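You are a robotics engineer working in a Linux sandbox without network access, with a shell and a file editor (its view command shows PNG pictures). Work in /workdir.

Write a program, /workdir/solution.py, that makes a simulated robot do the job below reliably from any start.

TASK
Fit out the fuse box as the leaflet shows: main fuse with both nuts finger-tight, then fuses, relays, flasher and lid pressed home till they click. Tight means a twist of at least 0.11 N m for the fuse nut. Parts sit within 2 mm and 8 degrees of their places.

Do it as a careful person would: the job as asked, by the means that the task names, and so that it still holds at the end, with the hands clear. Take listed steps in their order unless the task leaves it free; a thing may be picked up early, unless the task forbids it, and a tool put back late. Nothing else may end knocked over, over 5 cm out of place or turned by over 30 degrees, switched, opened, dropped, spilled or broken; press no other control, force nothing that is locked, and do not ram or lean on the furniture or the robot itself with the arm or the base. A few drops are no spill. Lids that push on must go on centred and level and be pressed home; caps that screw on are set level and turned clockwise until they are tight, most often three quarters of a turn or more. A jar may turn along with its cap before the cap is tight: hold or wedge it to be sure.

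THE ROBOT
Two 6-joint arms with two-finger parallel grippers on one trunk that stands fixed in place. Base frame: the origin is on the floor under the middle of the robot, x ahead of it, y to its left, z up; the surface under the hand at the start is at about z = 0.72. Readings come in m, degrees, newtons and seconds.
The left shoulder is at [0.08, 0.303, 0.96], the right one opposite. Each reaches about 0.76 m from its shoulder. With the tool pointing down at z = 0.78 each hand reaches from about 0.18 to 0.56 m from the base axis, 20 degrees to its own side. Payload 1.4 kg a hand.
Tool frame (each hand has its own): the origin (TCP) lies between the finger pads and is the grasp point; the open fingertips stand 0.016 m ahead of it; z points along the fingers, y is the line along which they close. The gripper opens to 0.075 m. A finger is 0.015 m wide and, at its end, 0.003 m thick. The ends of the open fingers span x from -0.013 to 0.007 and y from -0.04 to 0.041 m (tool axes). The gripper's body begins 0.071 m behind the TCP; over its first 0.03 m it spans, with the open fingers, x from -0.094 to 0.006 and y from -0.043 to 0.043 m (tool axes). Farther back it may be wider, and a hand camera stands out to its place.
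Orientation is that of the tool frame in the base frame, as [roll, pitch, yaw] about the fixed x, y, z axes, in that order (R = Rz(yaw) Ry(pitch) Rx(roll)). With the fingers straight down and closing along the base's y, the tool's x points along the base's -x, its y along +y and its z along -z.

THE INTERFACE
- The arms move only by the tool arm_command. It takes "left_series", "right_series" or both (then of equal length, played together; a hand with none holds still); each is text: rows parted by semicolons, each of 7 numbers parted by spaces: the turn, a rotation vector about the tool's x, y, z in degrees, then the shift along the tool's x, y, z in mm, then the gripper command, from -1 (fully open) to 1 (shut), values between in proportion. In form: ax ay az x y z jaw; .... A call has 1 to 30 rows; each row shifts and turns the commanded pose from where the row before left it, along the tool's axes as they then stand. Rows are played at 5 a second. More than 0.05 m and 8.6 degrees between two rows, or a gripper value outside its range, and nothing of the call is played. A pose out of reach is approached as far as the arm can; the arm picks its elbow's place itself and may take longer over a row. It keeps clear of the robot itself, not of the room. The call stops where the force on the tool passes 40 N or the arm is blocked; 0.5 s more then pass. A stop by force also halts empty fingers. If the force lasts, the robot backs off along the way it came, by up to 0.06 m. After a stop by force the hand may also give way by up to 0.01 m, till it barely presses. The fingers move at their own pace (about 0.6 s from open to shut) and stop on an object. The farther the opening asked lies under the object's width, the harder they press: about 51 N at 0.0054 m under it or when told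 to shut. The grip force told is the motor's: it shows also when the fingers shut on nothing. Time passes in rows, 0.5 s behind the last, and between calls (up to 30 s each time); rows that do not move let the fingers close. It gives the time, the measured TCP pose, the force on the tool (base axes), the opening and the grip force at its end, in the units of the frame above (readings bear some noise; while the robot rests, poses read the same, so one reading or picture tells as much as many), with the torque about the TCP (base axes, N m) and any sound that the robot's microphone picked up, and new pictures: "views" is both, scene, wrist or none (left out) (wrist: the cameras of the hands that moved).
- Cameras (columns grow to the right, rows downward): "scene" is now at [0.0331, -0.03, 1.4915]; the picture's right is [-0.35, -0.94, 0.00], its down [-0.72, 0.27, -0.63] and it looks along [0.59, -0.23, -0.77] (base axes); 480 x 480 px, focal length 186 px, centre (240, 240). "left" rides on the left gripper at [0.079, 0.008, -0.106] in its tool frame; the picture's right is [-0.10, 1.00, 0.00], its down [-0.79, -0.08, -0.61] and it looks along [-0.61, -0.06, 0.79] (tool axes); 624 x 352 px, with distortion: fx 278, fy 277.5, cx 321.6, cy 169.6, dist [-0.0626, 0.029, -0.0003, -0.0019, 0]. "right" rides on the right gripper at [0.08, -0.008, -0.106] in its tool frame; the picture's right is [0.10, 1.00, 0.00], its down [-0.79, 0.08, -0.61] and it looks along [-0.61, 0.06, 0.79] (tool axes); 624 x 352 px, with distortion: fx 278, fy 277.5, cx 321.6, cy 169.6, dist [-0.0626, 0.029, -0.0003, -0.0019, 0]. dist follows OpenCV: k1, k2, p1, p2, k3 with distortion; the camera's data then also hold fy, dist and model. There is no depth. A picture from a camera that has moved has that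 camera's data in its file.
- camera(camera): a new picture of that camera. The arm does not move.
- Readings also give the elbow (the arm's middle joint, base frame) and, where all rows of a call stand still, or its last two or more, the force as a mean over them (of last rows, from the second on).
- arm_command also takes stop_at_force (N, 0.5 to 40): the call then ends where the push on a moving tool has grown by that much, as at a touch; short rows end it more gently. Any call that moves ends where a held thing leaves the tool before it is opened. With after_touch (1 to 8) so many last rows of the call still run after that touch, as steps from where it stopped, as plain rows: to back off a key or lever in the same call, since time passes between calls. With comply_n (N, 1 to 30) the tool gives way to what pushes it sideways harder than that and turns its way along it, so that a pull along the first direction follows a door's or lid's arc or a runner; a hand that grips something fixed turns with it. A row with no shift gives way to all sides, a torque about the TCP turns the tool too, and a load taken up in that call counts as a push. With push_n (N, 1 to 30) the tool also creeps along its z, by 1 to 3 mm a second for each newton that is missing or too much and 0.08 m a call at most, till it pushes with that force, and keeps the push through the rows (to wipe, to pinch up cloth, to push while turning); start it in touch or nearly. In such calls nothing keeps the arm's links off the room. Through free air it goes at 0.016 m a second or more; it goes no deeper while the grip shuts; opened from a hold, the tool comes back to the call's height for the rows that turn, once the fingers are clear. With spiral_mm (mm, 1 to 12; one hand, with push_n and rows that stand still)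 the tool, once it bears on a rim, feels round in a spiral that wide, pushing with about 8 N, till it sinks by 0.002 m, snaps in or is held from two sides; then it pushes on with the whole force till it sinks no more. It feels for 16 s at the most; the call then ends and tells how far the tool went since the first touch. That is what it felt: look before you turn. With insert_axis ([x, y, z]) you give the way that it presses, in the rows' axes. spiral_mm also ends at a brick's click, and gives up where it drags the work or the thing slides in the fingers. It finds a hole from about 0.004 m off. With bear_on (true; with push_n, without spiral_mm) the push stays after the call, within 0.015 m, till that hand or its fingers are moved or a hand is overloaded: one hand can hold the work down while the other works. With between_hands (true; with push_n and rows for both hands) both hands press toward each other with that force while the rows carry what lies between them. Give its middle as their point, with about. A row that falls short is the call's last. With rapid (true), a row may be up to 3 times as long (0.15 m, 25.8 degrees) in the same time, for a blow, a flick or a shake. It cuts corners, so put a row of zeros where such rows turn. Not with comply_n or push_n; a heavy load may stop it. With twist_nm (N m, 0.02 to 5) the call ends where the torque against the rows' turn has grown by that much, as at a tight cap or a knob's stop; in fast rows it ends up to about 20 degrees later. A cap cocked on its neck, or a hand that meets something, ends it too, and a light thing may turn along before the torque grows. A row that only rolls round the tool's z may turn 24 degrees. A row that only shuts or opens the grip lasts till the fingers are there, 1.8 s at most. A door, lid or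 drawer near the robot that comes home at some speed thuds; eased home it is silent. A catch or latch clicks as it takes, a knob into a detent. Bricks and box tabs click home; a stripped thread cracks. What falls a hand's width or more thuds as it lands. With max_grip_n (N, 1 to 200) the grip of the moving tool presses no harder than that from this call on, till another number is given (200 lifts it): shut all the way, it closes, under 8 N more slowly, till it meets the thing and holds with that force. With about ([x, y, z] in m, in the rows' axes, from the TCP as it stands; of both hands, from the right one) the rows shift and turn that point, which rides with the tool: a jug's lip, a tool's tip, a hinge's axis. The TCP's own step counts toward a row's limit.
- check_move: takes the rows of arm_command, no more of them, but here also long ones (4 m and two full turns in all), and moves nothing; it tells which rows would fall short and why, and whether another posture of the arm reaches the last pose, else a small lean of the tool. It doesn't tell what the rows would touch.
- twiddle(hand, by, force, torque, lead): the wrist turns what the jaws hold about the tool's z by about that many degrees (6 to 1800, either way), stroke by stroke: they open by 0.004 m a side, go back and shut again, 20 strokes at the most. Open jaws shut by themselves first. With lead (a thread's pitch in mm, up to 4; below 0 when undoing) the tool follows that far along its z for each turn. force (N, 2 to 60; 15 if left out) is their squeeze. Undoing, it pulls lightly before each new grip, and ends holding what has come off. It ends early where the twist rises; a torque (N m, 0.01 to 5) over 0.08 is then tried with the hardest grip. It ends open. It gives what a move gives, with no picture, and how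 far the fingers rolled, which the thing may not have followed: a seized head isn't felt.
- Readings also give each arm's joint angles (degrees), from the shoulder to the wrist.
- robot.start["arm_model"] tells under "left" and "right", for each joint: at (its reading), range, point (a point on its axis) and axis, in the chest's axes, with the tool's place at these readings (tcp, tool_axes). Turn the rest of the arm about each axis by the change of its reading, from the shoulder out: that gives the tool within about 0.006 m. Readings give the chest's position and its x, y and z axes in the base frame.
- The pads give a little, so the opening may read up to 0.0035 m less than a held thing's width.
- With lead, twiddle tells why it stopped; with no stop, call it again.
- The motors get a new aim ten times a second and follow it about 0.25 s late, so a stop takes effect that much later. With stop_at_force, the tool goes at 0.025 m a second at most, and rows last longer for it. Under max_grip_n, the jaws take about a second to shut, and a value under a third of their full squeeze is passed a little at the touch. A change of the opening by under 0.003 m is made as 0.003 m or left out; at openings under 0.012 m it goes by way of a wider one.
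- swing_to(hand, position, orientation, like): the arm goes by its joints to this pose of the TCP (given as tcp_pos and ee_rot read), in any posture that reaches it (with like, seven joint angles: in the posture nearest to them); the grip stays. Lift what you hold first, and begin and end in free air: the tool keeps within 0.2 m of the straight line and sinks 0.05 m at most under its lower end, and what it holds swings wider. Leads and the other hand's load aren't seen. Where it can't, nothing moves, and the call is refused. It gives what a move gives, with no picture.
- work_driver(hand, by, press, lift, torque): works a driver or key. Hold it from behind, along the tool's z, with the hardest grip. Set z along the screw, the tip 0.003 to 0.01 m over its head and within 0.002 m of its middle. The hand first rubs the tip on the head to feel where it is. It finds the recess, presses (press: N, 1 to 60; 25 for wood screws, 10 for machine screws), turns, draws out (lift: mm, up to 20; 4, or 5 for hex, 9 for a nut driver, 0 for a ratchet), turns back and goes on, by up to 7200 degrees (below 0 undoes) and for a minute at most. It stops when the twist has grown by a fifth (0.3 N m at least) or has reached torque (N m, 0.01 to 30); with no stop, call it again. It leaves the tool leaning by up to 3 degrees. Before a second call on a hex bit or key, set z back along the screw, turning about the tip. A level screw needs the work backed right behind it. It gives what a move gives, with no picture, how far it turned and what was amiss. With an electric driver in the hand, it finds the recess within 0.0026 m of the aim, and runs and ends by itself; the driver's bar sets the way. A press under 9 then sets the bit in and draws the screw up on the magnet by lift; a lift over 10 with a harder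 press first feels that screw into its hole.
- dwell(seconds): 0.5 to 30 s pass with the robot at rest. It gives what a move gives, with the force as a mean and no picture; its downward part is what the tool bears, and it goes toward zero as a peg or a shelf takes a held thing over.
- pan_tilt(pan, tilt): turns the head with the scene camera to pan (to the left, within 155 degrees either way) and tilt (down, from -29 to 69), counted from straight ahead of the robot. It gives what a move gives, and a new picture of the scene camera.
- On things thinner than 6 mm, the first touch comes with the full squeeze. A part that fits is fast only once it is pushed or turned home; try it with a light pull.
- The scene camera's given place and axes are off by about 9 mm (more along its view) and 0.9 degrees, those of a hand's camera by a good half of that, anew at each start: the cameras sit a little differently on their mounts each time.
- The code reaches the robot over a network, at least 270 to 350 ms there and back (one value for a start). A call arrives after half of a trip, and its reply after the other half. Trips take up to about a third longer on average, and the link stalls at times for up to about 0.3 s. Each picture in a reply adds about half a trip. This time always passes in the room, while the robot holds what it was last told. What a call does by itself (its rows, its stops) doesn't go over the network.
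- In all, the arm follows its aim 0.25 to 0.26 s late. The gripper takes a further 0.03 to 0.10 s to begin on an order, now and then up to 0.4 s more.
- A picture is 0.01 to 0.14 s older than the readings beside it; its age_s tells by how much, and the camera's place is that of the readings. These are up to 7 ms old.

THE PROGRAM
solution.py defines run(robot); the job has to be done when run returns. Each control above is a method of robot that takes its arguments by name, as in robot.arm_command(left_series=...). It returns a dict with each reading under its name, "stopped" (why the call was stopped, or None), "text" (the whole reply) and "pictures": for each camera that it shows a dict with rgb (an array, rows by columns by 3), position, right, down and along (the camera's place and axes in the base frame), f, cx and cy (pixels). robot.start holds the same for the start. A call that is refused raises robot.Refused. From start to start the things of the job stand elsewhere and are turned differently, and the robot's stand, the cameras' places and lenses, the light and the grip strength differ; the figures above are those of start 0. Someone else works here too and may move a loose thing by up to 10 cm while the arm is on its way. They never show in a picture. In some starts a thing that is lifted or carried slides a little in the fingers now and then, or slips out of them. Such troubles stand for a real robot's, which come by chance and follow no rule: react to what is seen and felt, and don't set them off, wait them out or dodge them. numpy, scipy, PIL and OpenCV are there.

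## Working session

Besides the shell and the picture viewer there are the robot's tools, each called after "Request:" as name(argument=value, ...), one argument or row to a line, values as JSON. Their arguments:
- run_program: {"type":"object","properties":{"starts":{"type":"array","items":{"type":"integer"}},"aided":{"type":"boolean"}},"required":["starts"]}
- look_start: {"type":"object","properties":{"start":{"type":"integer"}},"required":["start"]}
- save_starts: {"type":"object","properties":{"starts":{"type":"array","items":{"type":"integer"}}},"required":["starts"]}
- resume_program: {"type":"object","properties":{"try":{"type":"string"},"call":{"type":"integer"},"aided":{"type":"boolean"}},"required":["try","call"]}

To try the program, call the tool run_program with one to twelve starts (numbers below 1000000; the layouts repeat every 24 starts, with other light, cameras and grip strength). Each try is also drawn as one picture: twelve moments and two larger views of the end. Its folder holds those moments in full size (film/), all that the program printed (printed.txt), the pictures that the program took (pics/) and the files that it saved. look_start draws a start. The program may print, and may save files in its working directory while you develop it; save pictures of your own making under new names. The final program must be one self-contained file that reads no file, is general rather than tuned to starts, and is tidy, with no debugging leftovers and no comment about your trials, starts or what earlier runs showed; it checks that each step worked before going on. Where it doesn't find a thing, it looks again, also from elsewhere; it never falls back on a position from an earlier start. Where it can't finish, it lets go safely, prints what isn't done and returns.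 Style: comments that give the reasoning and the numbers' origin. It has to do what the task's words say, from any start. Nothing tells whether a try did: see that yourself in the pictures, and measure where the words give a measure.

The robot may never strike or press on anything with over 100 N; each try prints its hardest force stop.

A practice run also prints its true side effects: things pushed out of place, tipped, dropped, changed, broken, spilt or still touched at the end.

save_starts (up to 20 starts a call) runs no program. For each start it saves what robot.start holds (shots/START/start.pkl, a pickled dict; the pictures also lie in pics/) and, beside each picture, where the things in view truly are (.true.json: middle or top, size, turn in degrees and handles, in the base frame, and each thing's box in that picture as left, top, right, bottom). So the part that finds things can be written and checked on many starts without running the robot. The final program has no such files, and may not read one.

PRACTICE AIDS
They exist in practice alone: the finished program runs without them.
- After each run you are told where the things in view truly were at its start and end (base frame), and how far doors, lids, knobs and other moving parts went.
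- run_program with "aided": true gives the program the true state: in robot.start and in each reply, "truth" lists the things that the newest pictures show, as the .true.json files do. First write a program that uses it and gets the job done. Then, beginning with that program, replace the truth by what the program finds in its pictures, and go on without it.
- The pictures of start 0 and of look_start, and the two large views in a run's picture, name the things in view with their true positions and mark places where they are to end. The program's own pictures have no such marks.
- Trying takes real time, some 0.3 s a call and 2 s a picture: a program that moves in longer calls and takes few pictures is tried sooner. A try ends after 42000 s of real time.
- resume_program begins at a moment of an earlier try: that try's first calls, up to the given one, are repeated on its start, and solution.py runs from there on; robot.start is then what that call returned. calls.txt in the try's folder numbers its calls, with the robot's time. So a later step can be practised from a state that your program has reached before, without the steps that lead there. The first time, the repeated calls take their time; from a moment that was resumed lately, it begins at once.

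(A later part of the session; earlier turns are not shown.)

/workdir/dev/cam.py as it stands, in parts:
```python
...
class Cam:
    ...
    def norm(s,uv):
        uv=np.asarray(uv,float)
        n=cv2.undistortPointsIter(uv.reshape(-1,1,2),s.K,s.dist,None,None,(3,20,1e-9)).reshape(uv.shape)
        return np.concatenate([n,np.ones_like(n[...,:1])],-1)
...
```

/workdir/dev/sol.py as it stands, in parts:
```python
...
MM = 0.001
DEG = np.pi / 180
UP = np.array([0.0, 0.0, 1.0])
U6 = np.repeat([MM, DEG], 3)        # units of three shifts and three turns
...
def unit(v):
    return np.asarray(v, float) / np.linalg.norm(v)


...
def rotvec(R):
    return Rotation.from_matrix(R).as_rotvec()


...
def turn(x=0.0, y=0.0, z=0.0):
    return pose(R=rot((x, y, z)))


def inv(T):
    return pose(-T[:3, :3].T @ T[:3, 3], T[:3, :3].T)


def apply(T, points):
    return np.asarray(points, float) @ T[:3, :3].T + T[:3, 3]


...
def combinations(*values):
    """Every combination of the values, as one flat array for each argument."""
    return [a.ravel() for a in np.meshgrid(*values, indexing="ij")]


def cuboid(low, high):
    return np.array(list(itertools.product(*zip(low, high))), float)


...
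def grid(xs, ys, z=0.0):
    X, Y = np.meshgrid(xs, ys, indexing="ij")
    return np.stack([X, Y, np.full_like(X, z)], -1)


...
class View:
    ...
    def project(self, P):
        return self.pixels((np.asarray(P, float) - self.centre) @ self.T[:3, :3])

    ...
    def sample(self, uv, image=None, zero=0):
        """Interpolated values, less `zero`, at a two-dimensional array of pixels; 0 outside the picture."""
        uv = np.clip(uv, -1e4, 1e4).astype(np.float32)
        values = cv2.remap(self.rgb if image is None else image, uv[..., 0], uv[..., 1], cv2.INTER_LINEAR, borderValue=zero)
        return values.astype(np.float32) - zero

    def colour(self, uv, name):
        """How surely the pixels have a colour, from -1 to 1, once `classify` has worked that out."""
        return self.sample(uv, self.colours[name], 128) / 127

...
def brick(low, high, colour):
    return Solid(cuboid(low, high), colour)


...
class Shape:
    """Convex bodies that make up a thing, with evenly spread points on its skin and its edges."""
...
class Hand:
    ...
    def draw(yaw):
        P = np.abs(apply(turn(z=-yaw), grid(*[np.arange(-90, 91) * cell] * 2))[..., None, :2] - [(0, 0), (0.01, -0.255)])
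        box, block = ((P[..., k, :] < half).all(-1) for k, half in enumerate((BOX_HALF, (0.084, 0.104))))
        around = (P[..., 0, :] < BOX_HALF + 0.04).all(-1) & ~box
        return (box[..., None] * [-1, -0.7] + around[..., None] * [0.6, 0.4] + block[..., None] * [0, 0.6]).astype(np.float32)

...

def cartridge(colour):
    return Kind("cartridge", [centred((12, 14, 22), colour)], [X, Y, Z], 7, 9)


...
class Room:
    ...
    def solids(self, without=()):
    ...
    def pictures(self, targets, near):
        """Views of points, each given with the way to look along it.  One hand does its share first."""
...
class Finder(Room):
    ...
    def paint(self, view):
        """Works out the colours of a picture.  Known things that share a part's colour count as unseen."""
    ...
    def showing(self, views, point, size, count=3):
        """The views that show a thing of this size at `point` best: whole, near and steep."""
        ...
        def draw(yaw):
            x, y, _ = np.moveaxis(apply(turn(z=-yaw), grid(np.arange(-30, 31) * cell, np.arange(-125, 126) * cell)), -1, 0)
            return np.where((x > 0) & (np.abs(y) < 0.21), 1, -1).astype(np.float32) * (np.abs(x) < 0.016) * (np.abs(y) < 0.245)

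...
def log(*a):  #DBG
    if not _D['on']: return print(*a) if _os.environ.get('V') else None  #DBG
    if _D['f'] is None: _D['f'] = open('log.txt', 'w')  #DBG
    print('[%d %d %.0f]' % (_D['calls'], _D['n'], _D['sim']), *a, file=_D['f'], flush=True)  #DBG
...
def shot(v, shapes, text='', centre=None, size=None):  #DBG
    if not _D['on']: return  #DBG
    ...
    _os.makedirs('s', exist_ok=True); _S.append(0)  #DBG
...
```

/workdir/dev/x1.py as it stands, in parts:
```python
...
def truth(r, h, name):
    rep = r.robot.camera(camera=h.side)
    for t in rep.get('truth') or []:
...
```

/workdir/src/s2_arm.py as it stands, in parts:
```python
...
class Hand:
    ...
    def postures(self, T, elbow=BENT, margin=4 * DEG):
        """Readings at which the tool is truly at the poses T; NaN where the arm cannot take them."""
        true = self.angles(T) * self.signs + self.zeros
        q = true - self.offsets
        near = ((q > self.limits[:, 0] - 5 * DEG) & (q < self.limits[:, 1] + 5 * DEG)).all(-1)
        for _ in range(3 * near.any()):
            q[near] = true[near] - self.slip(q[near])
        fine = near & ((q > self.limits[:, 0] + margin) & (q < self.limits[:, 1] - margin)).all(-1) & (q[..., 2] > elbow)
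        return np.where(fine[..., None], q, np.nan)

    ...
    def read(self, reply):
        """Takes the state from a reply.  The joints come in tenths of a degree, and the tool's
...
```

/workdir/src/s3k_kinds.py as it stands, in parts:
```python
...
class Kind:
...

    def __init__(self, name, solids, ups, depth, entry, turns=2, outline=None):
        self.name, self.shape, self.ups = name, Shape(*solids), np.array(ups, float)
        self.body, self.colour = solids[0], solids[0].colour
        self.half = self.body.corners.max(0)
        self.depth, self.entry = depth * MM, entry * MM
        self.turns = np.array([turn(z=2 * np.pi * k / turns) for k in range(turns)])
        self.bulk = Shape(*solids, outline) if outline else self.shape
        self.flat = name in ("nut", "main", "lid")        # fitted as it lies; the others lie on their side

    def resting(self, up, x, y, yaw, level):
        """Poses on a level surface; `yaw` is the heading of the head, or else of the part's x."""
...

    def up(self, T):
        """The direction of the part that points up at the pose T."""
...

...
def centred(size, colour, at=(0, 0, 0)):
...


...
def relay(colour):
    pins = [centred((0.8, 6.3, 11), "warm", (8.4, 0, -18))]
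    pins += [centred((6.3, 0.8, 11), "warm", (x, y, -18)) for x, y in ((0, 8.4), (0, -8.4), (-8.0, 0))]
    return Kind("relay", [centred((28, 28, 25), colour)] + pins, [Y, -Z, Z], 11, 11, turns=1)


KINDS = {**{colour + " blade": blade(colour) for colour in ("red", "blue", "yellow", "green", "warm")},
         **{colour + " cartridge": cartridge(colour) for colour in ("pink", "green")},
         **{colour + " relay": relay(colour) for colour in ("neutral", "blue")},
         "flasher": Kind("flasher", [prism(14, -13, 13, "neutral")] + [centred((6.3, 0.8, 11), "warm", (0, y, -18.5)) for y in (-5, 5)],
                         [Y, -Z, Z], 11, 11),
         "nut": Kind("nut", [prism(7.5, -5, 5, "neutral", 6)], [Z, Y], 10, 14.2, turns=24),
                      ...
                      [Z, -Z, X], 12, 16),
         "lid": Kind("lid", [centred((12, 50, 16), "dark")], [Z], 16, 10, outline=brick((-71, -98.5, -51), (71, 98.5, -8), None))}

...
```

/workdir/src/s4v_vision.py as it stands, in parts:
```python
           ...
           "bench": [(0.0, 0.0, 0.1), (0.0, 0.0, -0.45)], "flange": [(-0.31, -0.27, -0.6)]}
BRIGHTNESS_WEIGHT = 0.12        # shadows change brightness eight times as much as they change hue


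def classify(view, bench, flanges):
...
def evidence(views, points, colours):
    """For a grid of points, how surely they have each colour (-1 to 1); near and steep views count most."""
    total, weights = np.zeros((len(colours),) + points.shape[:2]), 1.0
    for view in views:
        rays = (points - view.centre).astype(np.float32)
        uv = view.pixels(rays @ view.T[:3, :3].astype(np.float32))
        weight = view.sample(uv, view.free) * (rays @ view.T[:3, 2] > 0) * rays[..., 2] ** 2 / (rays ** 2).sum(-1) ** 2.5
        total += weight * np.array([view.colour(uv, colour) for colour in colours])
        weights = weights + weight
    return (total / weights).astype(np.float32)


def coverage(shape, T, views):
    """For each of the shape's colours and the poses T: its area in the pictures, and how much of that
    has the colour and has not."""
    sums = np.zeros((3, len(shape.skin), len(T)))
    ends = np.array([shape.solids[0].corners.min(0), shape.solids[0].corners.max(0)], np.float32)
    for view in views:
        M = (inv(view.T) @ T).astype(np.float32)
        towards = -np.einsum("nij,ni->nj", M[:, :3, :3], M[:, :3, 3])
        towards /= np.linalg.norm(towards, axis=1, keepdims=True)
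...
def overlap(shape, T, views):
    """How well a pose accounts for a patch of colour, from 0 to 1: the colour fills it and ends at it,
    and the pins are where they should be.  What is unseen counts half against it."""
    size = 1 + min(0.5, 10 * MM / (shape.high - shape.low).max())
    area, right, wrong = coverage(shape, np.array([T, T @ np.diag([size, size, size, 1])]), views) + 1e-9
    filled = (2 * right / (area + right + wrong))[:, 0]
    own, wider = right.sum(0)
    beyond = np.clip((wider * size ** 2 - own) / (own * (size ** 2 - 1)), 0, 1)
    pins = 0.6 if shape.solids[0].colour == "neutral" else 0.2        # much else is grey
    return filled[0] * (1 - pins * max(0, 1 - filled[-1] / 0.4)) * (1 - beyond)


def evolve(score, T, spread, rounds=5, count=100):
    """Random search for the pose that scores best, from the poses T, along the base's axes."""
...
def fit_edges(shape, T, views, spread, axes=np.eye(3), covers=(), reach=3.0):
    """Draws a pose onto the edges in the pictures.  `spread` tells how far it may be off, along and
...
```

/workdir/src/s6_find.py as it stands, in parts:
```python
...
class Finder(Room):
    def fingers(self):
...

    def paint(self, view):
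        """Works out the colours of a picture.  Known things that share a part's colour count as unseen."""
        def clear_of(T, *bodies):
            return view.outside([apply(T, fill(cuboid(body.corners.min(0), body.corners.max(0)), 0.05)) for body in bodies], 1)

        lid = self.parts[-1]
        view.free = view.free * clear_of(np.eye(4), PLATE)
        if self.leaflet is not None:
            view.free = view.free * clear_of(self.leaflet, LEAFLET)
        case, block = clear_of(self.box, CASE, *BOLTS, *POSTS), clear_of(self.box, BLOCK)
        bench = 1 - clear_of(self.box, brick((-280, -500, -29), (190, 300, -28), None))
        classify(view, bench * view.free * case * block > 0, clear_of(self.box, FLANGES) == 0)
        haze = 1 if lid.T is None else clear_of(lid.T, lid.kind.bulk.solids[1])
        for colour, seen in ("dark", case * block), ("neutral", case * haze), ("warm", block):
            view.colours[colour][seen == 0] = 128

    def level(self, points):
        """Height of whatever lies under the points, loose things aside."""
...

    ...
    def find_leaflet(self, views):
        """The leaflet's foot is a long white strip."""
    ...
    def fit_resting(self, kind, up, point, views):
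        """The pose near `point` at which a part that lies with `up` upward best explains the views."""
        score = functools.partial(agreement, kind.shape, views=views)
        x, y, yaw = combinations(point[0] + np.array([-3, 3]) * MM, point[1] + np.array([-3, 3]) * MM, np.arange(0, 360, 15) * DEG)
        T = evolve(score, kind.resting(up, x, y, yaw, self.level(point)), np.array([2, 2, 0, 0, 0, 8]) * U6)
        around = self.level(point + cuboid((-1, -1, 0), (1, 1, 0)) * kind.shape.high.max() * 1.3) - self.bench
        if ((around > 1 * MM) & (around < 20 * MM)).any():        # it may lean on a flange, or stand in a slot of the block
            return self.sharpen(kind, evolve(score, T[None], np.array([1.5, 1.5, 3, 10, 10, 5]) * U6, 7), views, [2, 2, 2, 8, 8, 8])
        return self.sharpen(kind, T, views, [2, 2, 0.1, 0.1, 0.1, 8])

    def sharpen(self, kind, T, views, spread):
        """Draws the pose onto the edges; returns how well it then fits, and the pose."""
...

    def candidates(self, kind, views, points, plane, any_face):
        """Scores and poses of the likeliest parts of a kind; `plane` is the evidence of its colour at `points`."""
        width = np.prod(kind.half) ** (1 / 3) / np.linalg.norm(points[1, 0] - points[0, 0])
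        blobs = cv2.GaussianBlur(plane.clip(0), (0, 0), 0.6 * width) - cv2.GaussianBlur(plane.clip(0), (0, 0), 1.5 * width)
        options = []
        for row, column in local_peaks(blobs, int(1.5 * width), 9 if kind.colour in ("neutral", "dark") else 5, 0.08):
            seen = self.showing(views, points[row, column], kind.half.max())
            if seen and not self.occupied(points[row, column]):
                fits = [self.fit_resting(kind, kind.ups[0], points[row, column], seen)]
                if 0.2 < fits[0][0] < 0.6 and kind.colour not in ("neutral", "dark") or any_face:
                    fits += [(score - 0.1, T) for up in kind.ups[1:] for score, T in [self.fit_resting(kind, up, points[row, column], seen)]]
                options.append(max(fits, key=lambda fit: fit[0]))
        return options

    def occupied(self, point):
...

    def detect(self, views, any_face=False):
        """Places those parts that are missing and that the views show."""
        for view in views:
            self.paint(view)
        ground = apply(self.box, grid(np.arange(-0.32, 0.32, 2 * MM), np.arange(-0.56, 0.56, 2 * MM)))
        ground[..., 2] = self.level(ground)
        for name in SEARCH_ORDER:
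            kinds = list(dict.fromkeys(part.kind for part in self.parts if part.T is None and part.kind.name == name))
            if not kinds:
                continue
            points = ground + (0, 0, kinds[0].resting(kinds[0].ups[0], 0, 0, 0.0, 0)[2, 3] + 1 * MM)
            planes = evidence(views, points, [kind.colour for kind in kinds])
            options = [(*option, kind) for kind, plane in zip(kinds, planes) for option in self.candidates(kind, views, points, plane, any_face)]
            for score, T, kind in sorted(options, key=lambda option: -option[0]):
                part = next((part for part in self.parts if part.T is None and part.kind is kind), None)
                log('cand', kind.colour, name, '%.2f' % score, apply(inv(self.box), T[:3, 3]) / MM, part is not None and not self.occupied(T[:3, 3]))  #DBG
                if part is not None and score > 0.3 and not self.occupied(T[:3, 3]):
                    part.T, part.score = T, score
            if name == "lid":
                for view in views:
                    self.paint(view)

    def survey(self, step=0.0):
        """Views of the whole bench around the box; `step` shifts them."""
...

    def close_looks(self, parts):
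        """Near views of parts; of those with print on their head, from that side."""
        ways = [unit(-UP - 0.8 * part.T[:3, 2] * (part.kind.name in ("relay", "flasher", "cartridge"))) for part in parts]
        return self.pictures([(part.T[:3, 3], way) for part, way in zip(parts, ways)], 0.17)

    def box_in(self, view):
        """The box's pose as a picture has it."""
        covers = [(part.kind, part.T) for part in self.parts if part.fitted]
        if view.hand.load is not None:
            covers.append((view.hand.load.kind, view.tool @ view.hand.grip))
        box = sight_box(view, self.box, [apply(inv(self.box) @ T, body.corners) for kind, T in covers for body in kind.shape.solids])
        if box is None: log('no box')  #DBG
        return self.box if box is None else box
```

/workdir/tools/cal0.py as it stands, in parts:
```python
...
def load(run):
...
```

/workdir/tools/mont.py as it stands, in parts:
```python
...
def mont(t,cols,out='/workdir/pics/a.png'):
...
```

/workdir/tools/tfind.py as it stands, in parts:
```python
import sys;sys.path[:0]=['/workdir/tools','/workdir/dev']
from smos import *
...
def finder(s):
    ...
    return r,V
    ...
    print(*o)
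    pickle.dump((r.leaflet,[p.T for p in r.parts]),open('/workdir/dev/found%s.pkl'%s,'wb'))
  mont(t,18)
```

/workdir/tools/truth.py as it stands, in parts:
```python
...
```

```bash
cd /workdir; sed -i 's/for _ in range(3 \* near.any()):/for _ in range(5 * near.any()):/' src/s2_arm.py; tools/build; export OMP_NUM_THREADS=1; python3 tools/tfind.py 3 7 9 10 11 14 16 18 19 20 23 | cut -c1-250; cp pics/a.png pics/b.png
cat > tools/thead.py <<'E'
import sys;sys.path[:0]=['/workdir/dev','/workdir/tools']
from tfind import *
t=[]
for s in sys.argv[1:]:
    r,V=finder(s); r.leaflet,Ts=pickle.load(open('/workdir/dev/found%s.pkl'%s,'rb'))
    for p,T in list(zip(r.parts,Ts))[3:9]:
      for sign in ((1,-1) if p.kind.name=='cartridge' else (1,)):
        im=np.zeros((100,100,3),np.uint8)
        if T is not None:
            c=apply(T,(0,0,sign*p.kind.half[2]));sc=lambda v:(v.centre-c)@T[:3,2]*sign/np.linalg.norm(v.centre-c)**3*v.sample(v.project(c)[None,None],v.free)[0,0]*((c-v.centre)@v.T[:3,2]>0)
            v=max(V,key=sc);a=np.linspace(-1.25,1.25,100)*p.kind.half[1]
            im=v.sample(v.project(apply(T,grid(-a,-a*sign,sign*p.kind.half[2]))))[:,:,::-1];im=np.ascontiguousarray((im*200/max(im.max(),60)).astype(np.uint8));cv2.putText(im,'%.0f'%sc(v),(2,10),0,.35,(0,255,255))
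        t.append(im)
mont(t,16)
E
python3 tools/thead.py 3 7 9 10 11 14 16 18 19 20
```

```text
## 3 1.3 5.1 leaf [196.  -4.] -0.5
flasher 0.54 flasher unit 1;
## 7 1.2 5.4 leaf [242. -38.] 0.5
right nut 0.33  163; horn relay 0.65 horn relay 7; MISSING pump relay flasher 0.45 flasher unit 3;
## 9 1.2 5.2 leaf [246. -38.] -0.5
right nut 0.57 fuse nut 1; fan relay 0.82 fan relay 5; MISSING flasher
## 10 1.1 4.9 leaf [246.  90.] 3.0
MISSING pump relay flasher 0.50 flasher unit 3; 10 A fuse of slot 4 0.46 ten amp fuse 8; 20 A fuse of slot 8 0.58 twenty amp fuse 1;
## 11 1.1 5.0 leaf [234.  66.] 4.0
MISSING pump relay flasher 0.39 flasher unit 1; 30 A fuse of slot 5 0.59 thirty amp fuse 1; MISSING 5 A fuse of slot 7 20 A fuse of slot 8 0.59  193;
## 14 1.1 5.4 leaf [244. -58.] -4.5
main fuse 0.54 main fuse 2; right nut 0.38 fuse nut 3; pump relay 0.56 horn relay 2; flasher 0.49 flasher unit 5; MISSING 10 A fuse of slot 4
## 16 1.1 4.7 leaf [256.  36.] -0.5
right nut 0.59  78; MISSING flasher 30 A fuse of slot 5 0.67 thirty amp fuse 6; 5 A fuse of slot 7 0.82 five amp fuse 6; 20 A fuse of slot 8 0.54 twenty amp fuse 1;
## 18 1.1 4.9 leaf [250.  96.] -2.5
left nut 0.60  278; right nut 0.48  233; pump relay 0.59 horn relay 3; MISSING flasher 5 A fuse of slot 7 0.39 flasher unit 14; 20 A fuse of slot 8 0.51 twenty amp fuse 2;
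## 19 1.1 4.5 leaf [182.  90.] 2.0
pump relay 0.55 horn relay 1;
## 20 1.2 5.3 leaf [238. -30.] -1.0
flasher 0.69 flasher unit 6;
## 23 1.3 5.7 leaf [232.  24.] 2.5
10 A fuse of slot 4 0.56 ten amp fuse 5;
```

View /workdir/pics/a.png

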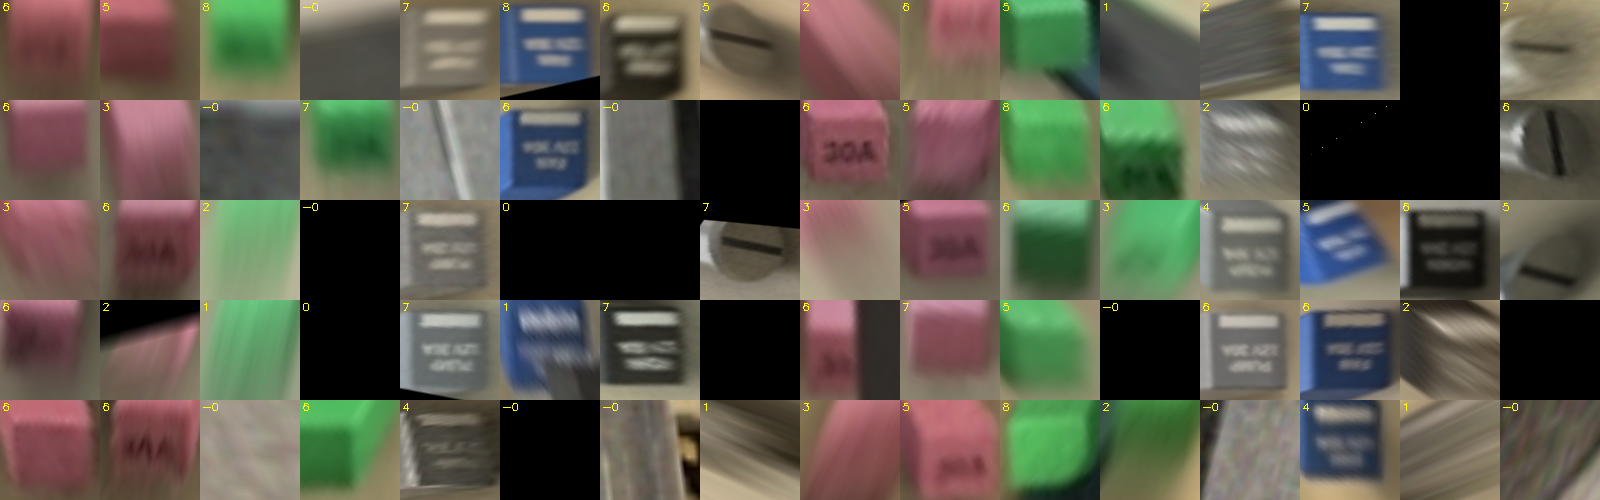

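View /workdir/pics/b.png

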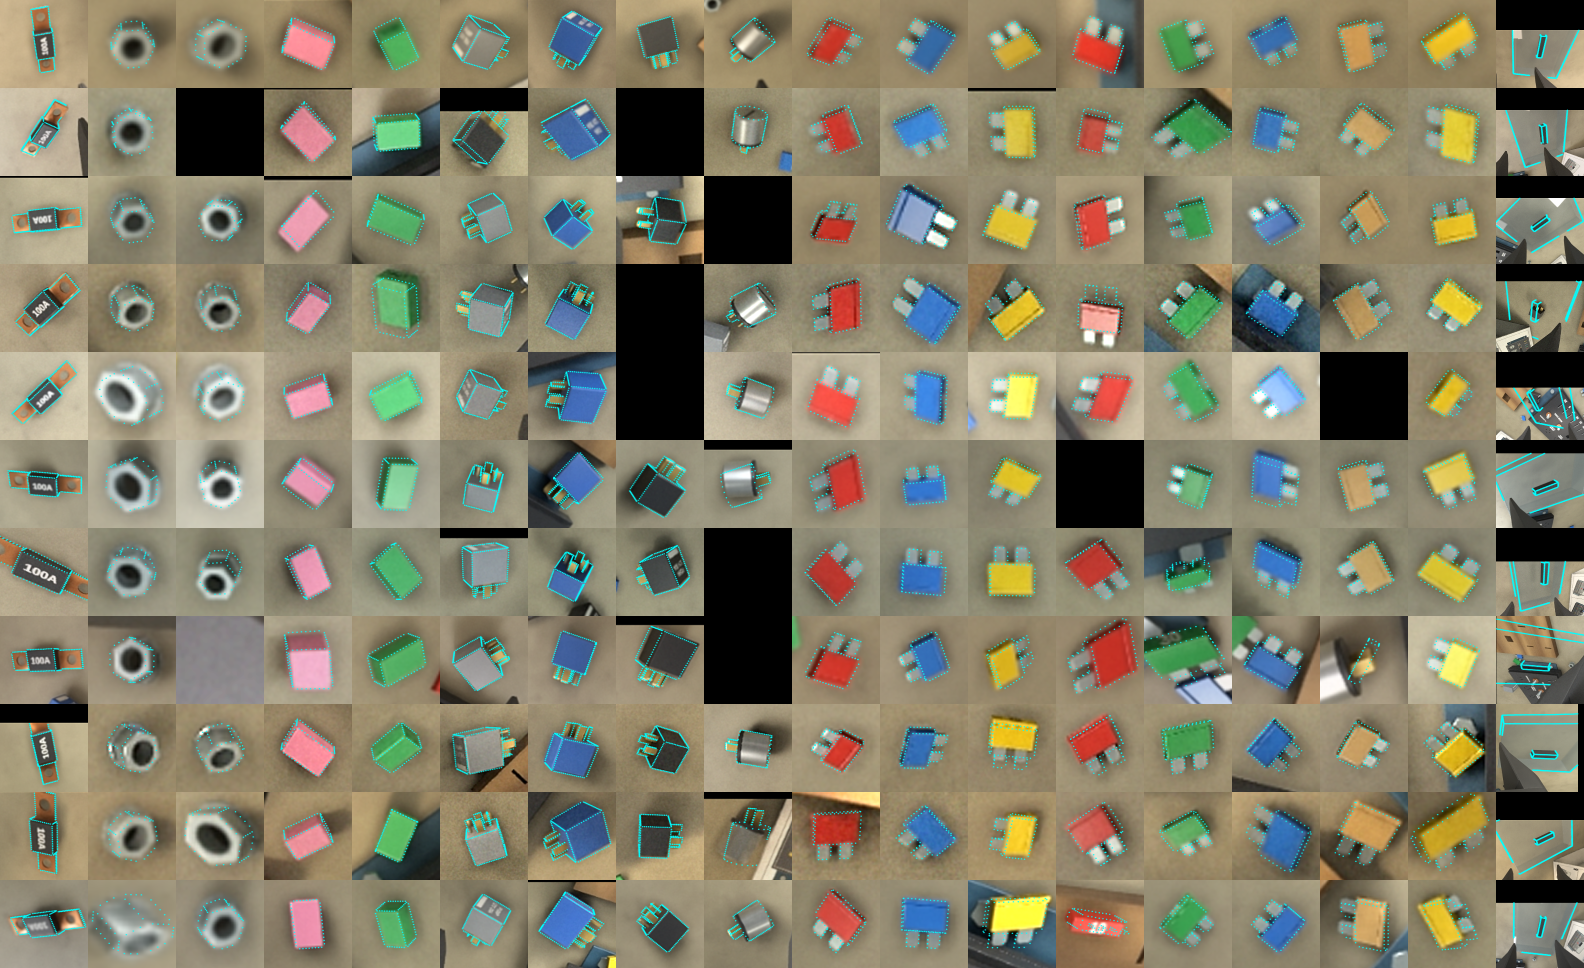

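```bash
cd /workdir; cat tools/tcol.py; cat > tools/tmiss.py <<'E'
import sys;sys.path[:0]=['/workdir/dev','/workdir/tools']
from tfind import *
t=[]
for a in sys.argv[1:]:
    s,name=a.split(':');r,V=finder(s); r.leaflet,Ts=pickle.load(open('/workdir/dev/found%s.pkl'%s,'rb'))
    for v in V: r.paint(v)
    ths=[th for th in truth(int(s.split('start')[-1])) if th['name'].startswith(name)]
    th=max(ths,key=lambda th:min(np.linalg.norm(T[:3,3]-th['centre']) for T in Ts if T is not None));c=np.array(th['centre'])
    S=r.showing(V,c,.014,2);print(a,apply(inv(r.box),c)/MM,len(S))
    for v in (S+sorted(V,key=lambda v:np.linalg.norm(v.centre-c)))[:2]:
        size=278*.09/np.linalg.norm(v.centre-c);t.append(cv2.resize(draw(v,[],c,size,130/size,a),(130,130)))
        col={'flasher':'neutral','horn':'neutral','pump':'neutral','five':'warm','ten':'red'}.get(name,'neutral');rgb=v.rgb
        v.rgb=np.dstack([v.colours['warm'],v.colours[col],v.colours[col]]);t.append(cv2.resize(draw(v,[],c,size,130/size),(130,130)));v.rgb=rgb
mont(t,12)
E
OMP_NUM_THREADS=1 python3 tools/tmiss.py 7:pump 10:horn 11:horn 9:flasher 16:flasher 18:flasher 11:flasher 20:flasher 7:flasher 11:five 14:ten 18:five
```

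```text
import sys;sys.path[:0]=['/workdir/tools','/workdir/dev']
from tfind import *
COL={'red':(0,0,255),'pink':(200,120,255),'blue':(255,60,0),'green':(0,200,0),'yellow':(0,255,255),'warm':(0,110,200),'neutral':(255,255,255)}
def labels(v):
    im=np.zeros(v.rgb.shape,np.float32)+40
    for c,b in COL.items(): w=((v.colours[c].astype(float)-128)/127).clip(0)[...,None]; im=im*(1-w)+w*b
    u=View.__new__(View); u.__dict__=dict(v.__dict__); u.rgb=im.astype(np.uint8)[:,:,::-1]; return u
def parts_of(shape,T,views):
    size = 1 + min(0.5, 10 * MM / (shape.high - shape.low).max())
    area, right, wrong = coverage(shape, np.array([T, T @ np.diag([size, size, size, 1])]), views) + 1e-9
    filled = (2 * right / (area + right + wrong))[:, 0]; own, wider = right.sum(0)
    return '%.2f %.2f b%.2f n%d'%(filled[0],filled[-1],(wider * size ** 2 - own) / (own * (size ** 2 - 1)),len(views))
if __name__=='__main__':
  t=[]
  for s in sys.argv[1:]:
    r,V=finder(s); r.find_leaflet(V); r.detect(V)
    for p in r.parts:
        if p.T is None or p.score>.6: continue
        vs=r.showing(V,p.T[:3,3],p.kind.half.max()); c=p.T[:3,3]
        for v in vs[:2]:
            size=2.6*278*(p.kind.shape.high-p.kind.shape.low).max()/np.linalg.norm(v.centre-c)
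            t+=[cv2.resize(draw(u,[(p.kind.bulk,p.T)] if u is v else [],c,size,150/size,x),(150,150)) for u,x in((v,s+p.name),(labels(v),parts_of(p.kind.shape,p.T,vs)))]
  mont(t[:72],12)
7:pump [ 241.28 -369.42  -14.04] 2
10:horn [ 217.34 -193.    -13.95] 1
11:horn [   7.53 -135.54  -10.9 ] 2
9:flasher [ 158.96 -428.    -13.93] 2
16:flasher [  68.54 -442.03  -13.93] 1
18:flasher [-102.98  -79.92  -13.9 ] 2
11:flasher [-212.59 -229.33  -13.9 ] 2
20:flasher [ 199.72 -175.82  -13.98] 2
7:flasher [168.58 -59.94 -14.04] 2
11:five [-212.95  -27.78  -25.9 ] 1
14:ten [ 120.16 -347.74  -26.12] 1
18:five [-158.85 -148.07  -25.9 ] 2
```

View /workdir/pics/a.png

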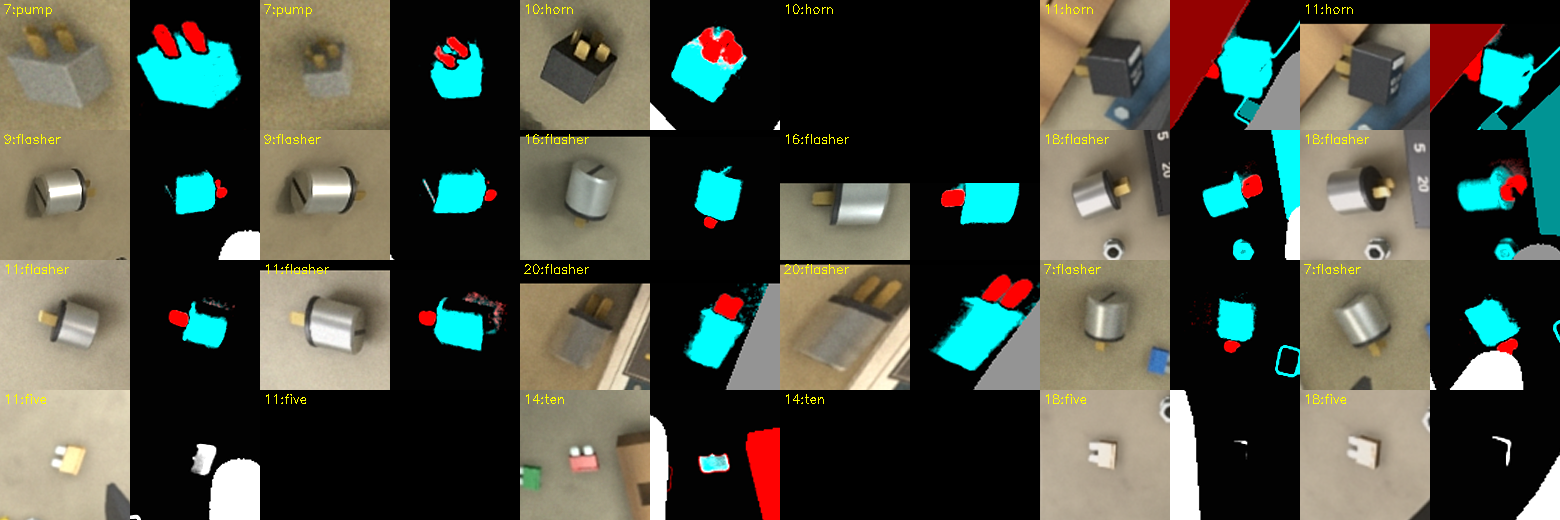

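```bash
cd /workdir; OMP_NUM_THREADS=1 V=1 python3 tools/tfind.py 7 10 11 9 16 18 | grep -E "^##|neutral (relay|flasher|nut)|dark" | awk '{ if ($1=="##") print; else if ($4>0.12) printf "%s %s %s%s,%s %s; ", $3,$4,$5,$6,$7,substr($NF,1,1) }'
```

```text
lid 0.88 [117.6283.84,22.86] T; lid 0.30 [-275.414.04,23.05] F; lid 0.30 [-166.66-377.83,22.83] F; lid 0.29 [-275.8892.28,22.74] F; lid 0.20 [300.11231.09,23.01] F; relay 0.65 [-160.69-374.41,-14. T; relay 0.27 [244.08,-367.74 T; relay 0.20 [-329.96-362.85,-14.03] T; relay 0.16 [170.02-54.84,-14.09] T; flasher 0.45 [170.87-68.16,-14.07] T; flasher 0.28 [249.41,-363.72 F; flasher 0.23 [-328.62-368.36,-14.03] F; nut 0.74 [-123.38-79.12,-23.04] T; nut 0.33 [-322.06-370.,-23.04] T; nut 0.27 [-325.03-353.04,-23.03] F; nut 0.25 [268.58,-370.51 F; nut 0.13 [249.,-360.87 F; ## 7 1.2 5.1 leaf [242. -38.] 0.5
lid 0.64 [202.67,-214.67 T; lid 0.36 [-6.,-117.87 F; lid 0.20 [-324.02285.75,23.12] F; lid 0.18 [-311.9-66.54,23.06] F; lid 0.15 [321.84,-214.7 F; relay 0.73 [-133.33-165.7,-14.09] T; relay 0.23 [-151.19-219.26,-14.01] T; relay 0.21 [-336.4-421.87,-13.93] T; flasher 0.50 [-156.15-215.75,-13.95] T; flasher 0.30 [32.09,366.69 F; flasher 0.27 [128.85331.4,-14.01] F; flasher 0.22 [-334.11-423.48,-13.96] F; nut 0.84 [105.6356.67,-22.95] T; nut 0.82 [65.11,233.55 T; nut 0.38 [-286.46363.19,-22.97] F; nut 0.24 [13.21,353.6 F; ## 10 1.2 5.1 leaf [246.  90.] 3.0
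lid 0.73 [-4.69,-120.76 T; lid 0.68 [-133.01302.47,23. F; lid 0.66 [-133.11301.97,23.21] F; lid 0.52 [-323.68-256.25,23.1 F; lid 0.51 [100.54535.22,23.1 F; lid 0.49 [-10.3782.13,47.61] F; lid 0.30 [-164.3191.71,23.21] F; relay 0.84 [33.21,-446.37 T; relay 0.35 [-148.93116.1,-13.98] F; relay 0.27 [-204.66-223.82,-13.99] T; flasher 0.40 [-152.56106.19,-13.87] F; flasher 0.39 [-206.11-228.22,-13.95] T; nut 0.83 [33.05,216.29 T; nut 0.80 [-151.45-13.51,-22.93] T; nut 0.16 [42.55,-461.76 F; ## 11 1.1 4.8 leaf [234.  66.] 4.0
lid 0.93 [66.85,265.09 T; lid 0.38 [68.478.57,51.21] F; lid 0.37 [-312.3280.73,23.09] F; lid 0.32 [-317.44-353.07,23.04] F; relay 0.71 [162.19-79.97,-14.08] T; relay 0.61 [55.37,-133.85 T; relay 0.24 [-159.7696.33,-13.92] F; relay 0.22 [155.31,-421.67 F; flasher 0.28 [-165.897.55,-13.81] F; flasher 0.25 [151.35,-427.21 T; nut 0.67 [143.0952.52,-22.93] T; nut 0.57 [-97.4448.69,-22.97] T; nut 0.37 [-324.78252.64,-22.93] F; nut 0.35 [-113.82-171.24,-22.93] F; nut 0.33 [167.17,-433.57 F; ## 9 1.1 4.8 leaf [246. -38.] -0.5
lid 0.64 [109.02305.08,22.92] T; lid 0.52 [-21.83,-111.02 F; lid 0.32 [-8.46,-110.36 F; relay 0.86 [-219.36-136.58,-13.93] T; relay 0.69 [205.21,-250.76 T; relay 0.36 [62.04,-436.42 F; relay 0.24 [-54.06352.28,-14. F; flasher 0.40 [-64.84351.96,-13.97] F; flasher 0.27 [69.51,-439.45 T; flasher 0.22 [-338.44394.13,-13.92] T; nut 0.94 [-155.72-30.95,-22.93] T; nut 0.59 [140.22-33.93,-22.98] T; nut 0.42 [78.15,-445.52 F; ## 16 1.0 4.5 leaf [256.  36.] -0.5
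lid 0.60 [-53.91,-161.65 T; lid 0.30 [175.6-76.46,23.1 F; lid 0.23 [-266.1619.01,23.1 F; relay 0.73 [112.57-5.37,-13.83] T; relay 0.59 [189.28-98.27,-14.34] T; relay 0.32 [-188.81-9.69,-13.9 F; relay 0.17 [44.55,404.15 F; relay 0.15 [-342.09141.23,-13.84] F; flasher 0.42 [-189.64-12.94,-13.9 F; nut 0.60 [-125.01250.18,-22.93] T; nut 0.48 [-314.12177.73,-22.9 T; ## 18 1.0 4.4 leaf [250.  96.] -2.5
```

```bash
cd /workdir; python3 - <<'E'
def sub(f,*pairs):
    s=open(f).read()
    for a,b in zip(pairs[::2],pairs[1::2]):
        assert a in s,(f,a); s=s.replace(a,b)
    open(f,'w').write(s)
import glob
for f in glob.glob('src/*.py')+['tools/tfind.py','tools/tcol.py','dev/x1.py']:
    s=open(f).read(); open(f,'w').write(s.replace('.bulk','.shape'))
sub('src/s3k_kinds.py',"turns=2, outline=None):","turns=2):","        self.shape = Shape(*solids, outline) if outline else self.shape\n","",
'[centred((12, 50, 16), "dark")], [Z], 16, 10, outline=brick((-71, -98.5, -51), (71, 98.5, -8), None))}','[centred((12, 50, 16), "dark"), brick((-71, -98.5, -51), (71, 98.5, -8), "neutral")], [Z], 16, 10)}',
'pins, [Y, -Z, Z], 11, 11, turns=1)','pins, [-Y, -Z, Z], 11, 11, turns=1)')
sub('src/s4v_vision.py','pins = 0.6 if shape.solids[0].colour == "neutral" else 0.2        # much else is grey','pins = 0.6 if shape.solids[0].colour in ("neutral", "dark") else 0.2        # much else is grey')
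open('src/s4v_vision.py','a').write('''

def face_print(kind, T, views, sign=1):
    """The print on a part's head (or foot) as a picture of 0.5 mm cells: how much lighter than their
    surroundings the cells are, and how much darker.  None if no view shows that face well."""
    steps = np.arange(-40, 41) * 0.5 * MM
    face = apply(T, grid(steps, steps, sign * kind.half[2]))
    best = 0, None
    for view in views:
        ray = view.centre - face[40, 40]
        slant = sign * unit(ray) @ T[:3, 2]
        shown = view.sample(view.project(apply(T, grid(*np.outer(kind.half[:2], (-0.6, 0, 0.6)), sign * kind.half[2]))), view.free).min()
        if slant > 0.3 and shown > 0.9 and ray @ view.T[:3, 2] < 0:
            best = max(best, (slant / np.linalg.norm(ray), view), key=lambda item: item[0])
    if best[0] < 2.0:        # coarser than some 2 mm a pixel
        return None
    grey = np.log(cv2.GaussianBlur(best[1].sample(best[1].project(face)).max(-1), (0, 0), 1.0) + 8)
    return [cv2.morphologyEx(grey, operation, np.ones((15, 15))) for operation in (cv2.MORPH_TOPHAT, cv2.MORPH_BLACKHAT)]


def read_print(kind, T, views):
    """Turns a pose to suit the print: a relay's white bar marks its front, the line on the flasher
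    runs across its pins, and only its lettering tells a cartridge's head from its foot."""
    head = face_print(kind, T, views) if kind.name in ("relay", "flasher", "cartridge") else None
    x, y, _ = np.moveaxis(grid(*[np.arange(-35, 36) * 0.5] * 2), -1, 0)

    def match(image, mask):
        return cv2.matchTemplate(image, (mask / np.abs(mask).sum()).astype(np.float32), cv2.TM_CCORR).max()

    if kind.name == "cartridge":
        ends = [None if end is None else match(end[1], (np.abs(x) < 2) & (np.abs(y) < 4)) for end in (head, face_print(kind, T, views, -1))]
        log('print', kind.colour, *['-' if e is None else '%.3f' % e for e in ends])  #DBG
        head, foot = (LETTERING if end is None else end for end in ends)
        return T @ turn(x=np.pi * (foot > head))
    if head is None:
        return T
    if kind.name == "relay":
        bar = (np.abs(y) < 8) * (1.0 * (np.abs(x + 11) < 1.7) - (np.abs(x + 5.5) < 1.7))
        log('print', kind.colour, np.array([match(head[0], np.rot90(bar, k)) for k in range(4)]))  #DBG
        return T @ turn(z=np.pi / 2 * np.argmax([match(head[0], np.rot90(bar, k)) for k in range(4)]))
    angles = np.arange(-90, 90, 1.5) * DEG
    lines = [np.exp(-(x * np.cos(a) + y * np.sin(a)) ** 2 / 1.5) * (x * x + y * y < 81) for a in angles]
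    log('print flasher', angles[np.argmax([match(head[1], line) for line in lines])] / DEG, max([match(head[1], line) for line in lines]))  #DBG
    return T @ turn(z=angles[np.argmax([match(head[1], line) for line in lines])])
''')
sub('src/s4v_vision.py',"as much as they change hue\n","as much as they change hue\nLETTERING = 0.06                # a cartridge's lettering darkens the middle of its head by more than this\n")
sub('src/s6_find.py',
'''    def paint(self, view):''','''    def paint(self, view, wanted=None):''',
'''haze = 1 if lid.T is None else''','''haze = 1 if lid.T is None or lid is wanted else''',
'''        x, y, yaw = combinations(point[0] + np.array([-3, 3]) * MM, point[1] + np.array([-3, 3]) * MM, np.arange(0, 360, 15) * DEG)
        T = evolve(score, kind.resting(up, x, y, yaw, self.level(point)), np.array([2, 2, 0, 0, 0, 8]) * U6)
''','''        x, y, yaw = combinations(point[0] + np.array([-3, 3]) * MM, point[1] + np.array([-3, 3]) * MM, np.arange(0, 360, 15) * DEG)
        T = kind.resting(up, x, y, yaw, self.level(point))
        if kind.name == "flasher":        # it may have rolled
            T = np.concatenate([T @ turn(z=roll * DEG) for roll in (0, 45, 90, 135)])
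        T = evolve(score, T, np.array([2, 2, 0, 0, 0, 8]) * U6)
''',
'''        if ((around > 1 * MM)''','''        if kind.name != "lid" and ((around > 1 * MM)''',
"and not self.occupied(points[row, column]):","and points[row, column, 0] > 0.185 and not self.occupied(points[row, column]):",
'''def detect(self, views, any_face=False):
        """Places those parts that are missing and that the views show."""''','''def detect(self, views, least, any_face=False):
        """Places those parts that are missing and that the views show with a score over `least`."""''',
"score > 0.3 and not","score > least and not",
"part.T, part.score = T, score","part.T, part.score = read_print(kind, T, views), score",
'''                for view in views:
                    self.paint(view)

''','''                for view in views:
                    self.paint(view)
            if name == "relay":
                self.sort_relays(views)

    def sort_relays(self, views):
        """The horn relay is black and the pump relay grey."""
        pair = [part for part in self.parts if part.kind is KINDS["neutral relay"] and part.T is not None and not part.fitted]
        seen = [self.showing(views, part.T[:3, 3], 14 * MM) for part in pair]
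        if len(pair) == 2 and all(seen):
            horn, pump = (np.median([view.colour(view.project(apply(part.T, cuboid([-0.006] * 3, [0.006] * 3)))[None], "shade") for view in own])
                          for part, own in zip(pair, seen))
            log('shades %.2f %.2f' % (horn, pump))  #DBG
            if horn > pump:
                pair[0].T, pair[1].T = pair[1].T, pair[0].T

''')
s=open('src/s6_find.py').read(); a=s.index('    def close_looks'); b=s.index('    def box_in')
s=s[:a]+'''    def close_looks(self, parts):
        """Near views of parts; of those with print on their head, from that side."""
        sides = {"relay": [0.8], "flasher": [0.8], "cartridge": [0.8, -0.8]}
        return self.pictures([(part.T[:3, 3], unit(-UP - side * part.T[:3, 2] * (1, 1, 0))) for part in parts for side in sides.get(part.kind.name, [0])], 0.17)

    def confirm(self, views, any_face):
        """Takes near views of all that might be a missing part, and places those that hold up."""
        for _ in range(2):
            missing = [part for part in self.parts if part.T is None]
            self.detect(views, 0.15, any_face)
            guessed = [part for part in missing if part.T is not None]
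            if guessed:
                views += self.close_looks(guessed)
                for part in guessed:
                    part.T = None
                self.detect(views, 0.33, any_face)
            if not guessed or all(part.T is not None for part in missing):
                break

    def search(self, wanted, near=None):
        """Finds the wanted parts: first around the point `near`, then all over the bench."""
        if near is not None:
            spots = near * (1, 1, 0) + self.bench * UP + np.array([(-0.05, 0, 0), (0.05, 0.04, 0), (0.05, -0.04, 0)])
            self.confirm(self.pictures([(spot, -UP) for spot in spots], 0.24), True)
        for step in (0.0, 0.08, -0.05):
            if any(part.T is None for part in wanted):
                views = self.survey(step)
                if self.leaflet is None:
                    self.find_leaflet(views)
                self.confirm(views, near is not None or step != 0)
        for part in wanted: log('FOUND', part.name, *(() if part.T is None else ('%.2f' % part.score, part.T[:3, 3], part.T[2, :3])))  #DBG

    def locate(self, part, view):
        """Corrects a lying part's pose by a near view; returns how well it is seen there."""
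        self.paint(view, part)
        T = evolve(functools.partial(agreement, part.kind.shape, views=[view]), part.T[None], np.array([2.5, 2.5, 0, 0, 0, 6]) * U6)
        score, T = self.sharpen(part.kind, T, [view], [2, 2, 0.5, 0.5, 0.5, 8])
        log('locate', part.name, '%.2f' % score, (T - part.T)[:3, 3] / MM, rotvec(T[:3, :3] @ part.T[:3, :3].T) / DEG); shot(view, [(part.kind.shape, T)], 'loc %.2f' % score)  #DBG
        if score > 0.25:
            part.T = read_print(part.kind, T, [view])
        return score

    def in_hand(self, hand, views, spread):
        """Corrects the pose of the held part; `spread` is along and about the tool's axes (mm, degrees)."""
        kind, tool = hand.load.kind, hand.tool()
        T, contrast = fit_edges(kind.shape, tool @ hand.grip, views, spread * U6, tool[:3, :3], self.fingers(), 4)
        T = read_print(kind, T, views) if kind.name == "flasher" else T
        log('in hand', '%.2f' % contrast, (inv(tool) @ T - hand.grip)[:3, 3] / MM, rotvec((inv(tool) @ T @ inv(hand.grip))[:3, :3]) / DEG); [shot(v, [(kind.shape, T)], 'hand') for v in views]  #DBG
        hand.grip = inv(tool) @ T

'''+s[b:]
s=s.replace("for kind, T in covers for body in kind.shape.solids])","for kind, T in covers\n                                         for body in kind.shape.solids[:1 if kind.name == \"lid\" else None]])     # the lid is clear")
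open('src/s6_find.py','w').write(s)
E
sed -i 's/r.detect(V)/r.detect(V,.25)/' tools/tfind.py tools/tcol.py; tools/build; export OMP_NUM_THREADS=1; python3 tools/tfind.py 3 7 9 10 11 14 16 18 19 20 23 | cut -c1-250;  V=1 python3 tools/tfind.py 3 9 10 11 16 18| grep -E "^##|^print|^shades|neutral flasher|dark" | awk '{ if ($1!="cand") printf "%s; ",$0; else if ($4>0.15) printf "%s %s %s%s; ", $3,$4,$5,$6; if ($1=="##") print "" }'
```

```text
## 3 1.1 4.9 leaf [196.  -4.] -0.5
40 A cartridge 0.55 thirty amp fuse 4; flasher 0.47 flasher unit 1; MISSING 30 A fuse of slot 5 lid 0.31  91;
## 7 1.1 4.8 leaf [242. -38.] 0.5
MISSING right nut pump relay 0.27 pump relay 8; flasher 0.47 flasher unit 3; MISSING 15 A fuse of slot 6 lid 0.49  96;
## 9 1.1 4.9 leaf [246. -38.] -0.5
right nut 0.57 fuse nut 1; fan relay 0.81 fan relay 5; MISSING flasher
## 10 1.1 5.1 leaf [246.  90.] 3.0
flasher 0.50 flasher unit 5; 10 A fuse of slot 4 0.57 ten amp fuse 1; 20 A fuse of slot 8 0.58 twenty amp fuse 1;
## 11 1.1 5.2 leaf [234.  66.] 4.0
horn relay 0.84 horn relay 18; flasher 0.32 flasher unit 1; 30 A fuse of slot 5 0.59 thirty amp fuse 1; 5 A fuse of slot 7 0.28 five amp fuse 10; 20 A fuse of slot 8 0.59  193;
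## 14 1.1 4.9 leaf [244. -58.] -4.5
main fuse 0.54 main fuse 2; right nut 0.38 fuse nut 3; pump relay 0.54 pump relay 4; flasher 0.50 flasher unit 5; MISSING 10 A fuse of slot 4
## 16 1.0 4.6 leaf [256.  36.] -0.5
right nut 0.59  78; flasher 0.36  203; 30 A fuse of slot 5 0.67 thirty amp fuse 6; 5 A fuse of slot 7 0.82 five amp fuse 6; 20 A fuse of slot 8 0.54 twenty amp fuse 1; MISSING lid
## 18 1.0 4.3 leaf [250.  96.] -2.5
MISSING right nut pump relay 0.58 pump relay 4; flasher 0.46 flasher unit 4; MISSING 5 A fuse of slot 7 20 A fuse of slot 8 0.51 twenty amp fuse 2; MISSING lid
## 19 1.0 4.2 leaf [182.  90.] 2.0
pump relay 0.53 pump relay 2;
## 20 1.1 5.0 leaf [238. -30.] -1.0
lid 0.59  222;
## 23 1.0 4.6 leaf [232.  24.] 2.5
10 A fuse of slot 4 0.56 ten amp fuse 5; lid 0.38  162;
lid 0.31 [255.04; lid 0.23 [30.2; print blue [ 0.25  0.02 -0.01 -0.01]; shades 0.04 -0.24; flasher 0.47 [-170.2-33.63; flasher 0.18 [-236.41280.27; print pink - -; print green - -; ## 3 1.1 4.9 leaf [196.  -4.] -0.5; 
lid 0.70 [-327.13-351.44; shades 0.06 -0.36; flasher 0.28 [-159.6599.31; flasher 0.23 [160.83; print green - 0.180; print pink 0.015 -; ## 9 1.1 5.0 leaf [246. -38.] -0.5; 
lid 0.72 [-302.5561.27; lid 0.57 [-300.03-65.01; lid 0.42 [-331.8296.4; lid 0.37 [321.93; shades 0.08 -0.41; flasher 0.50 [-154.9-219.09; print flasher -6.0 0.689019; flasher 0.28 [31.46; flasher 0.27 [128.85331.4; print pink - -; print green 0.026 -; ## 10 1.1 5.3 leaf [246.  90.] 3.0; 
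lid 0.61 [-333.67-252.56; lid 0.32 [-10.92; print neutral [ 0.22 -0.01 -0.01 -0.02]; shades -0.02 -0.26; flasher 0.42 [-153.92112.2; flasher 0.32 [-206.42-228.22; print green - -; print pink - -; ## 11 1.1 5.1 leaf [234.  66.] 4.0; 
lid 0.21 [109.305.11; lid 0.16 [-24.34; print neutral [ 0.25 -0.02  0.04 -0.02]; shades 0.06 -0.28; flasher 0.41 [-65.47350.99; flasher 0.36 [127.26412.06; flasher 0.28 [69.51; flasher 0.18 [-338.59394.13; print green - -; print pink - -; ## 16 1.1 4.6 leaf [256.  36.] -0.5; 
lid 0.25 [-331.94-202.6; lid 0.20 [-64.14; print blue [ 0.24 -0.02 -0.01 -0.  ]; shades 0.09 -0.37; flasher 0.46 [-109.34-76.09; flasher 0.35 [-193.05-18.49; flasher 0.16 [50.88; print green - -; print pink - 0.092; ## 18 1.0 4.4 leaf [250.  96.] -2.5; 
```

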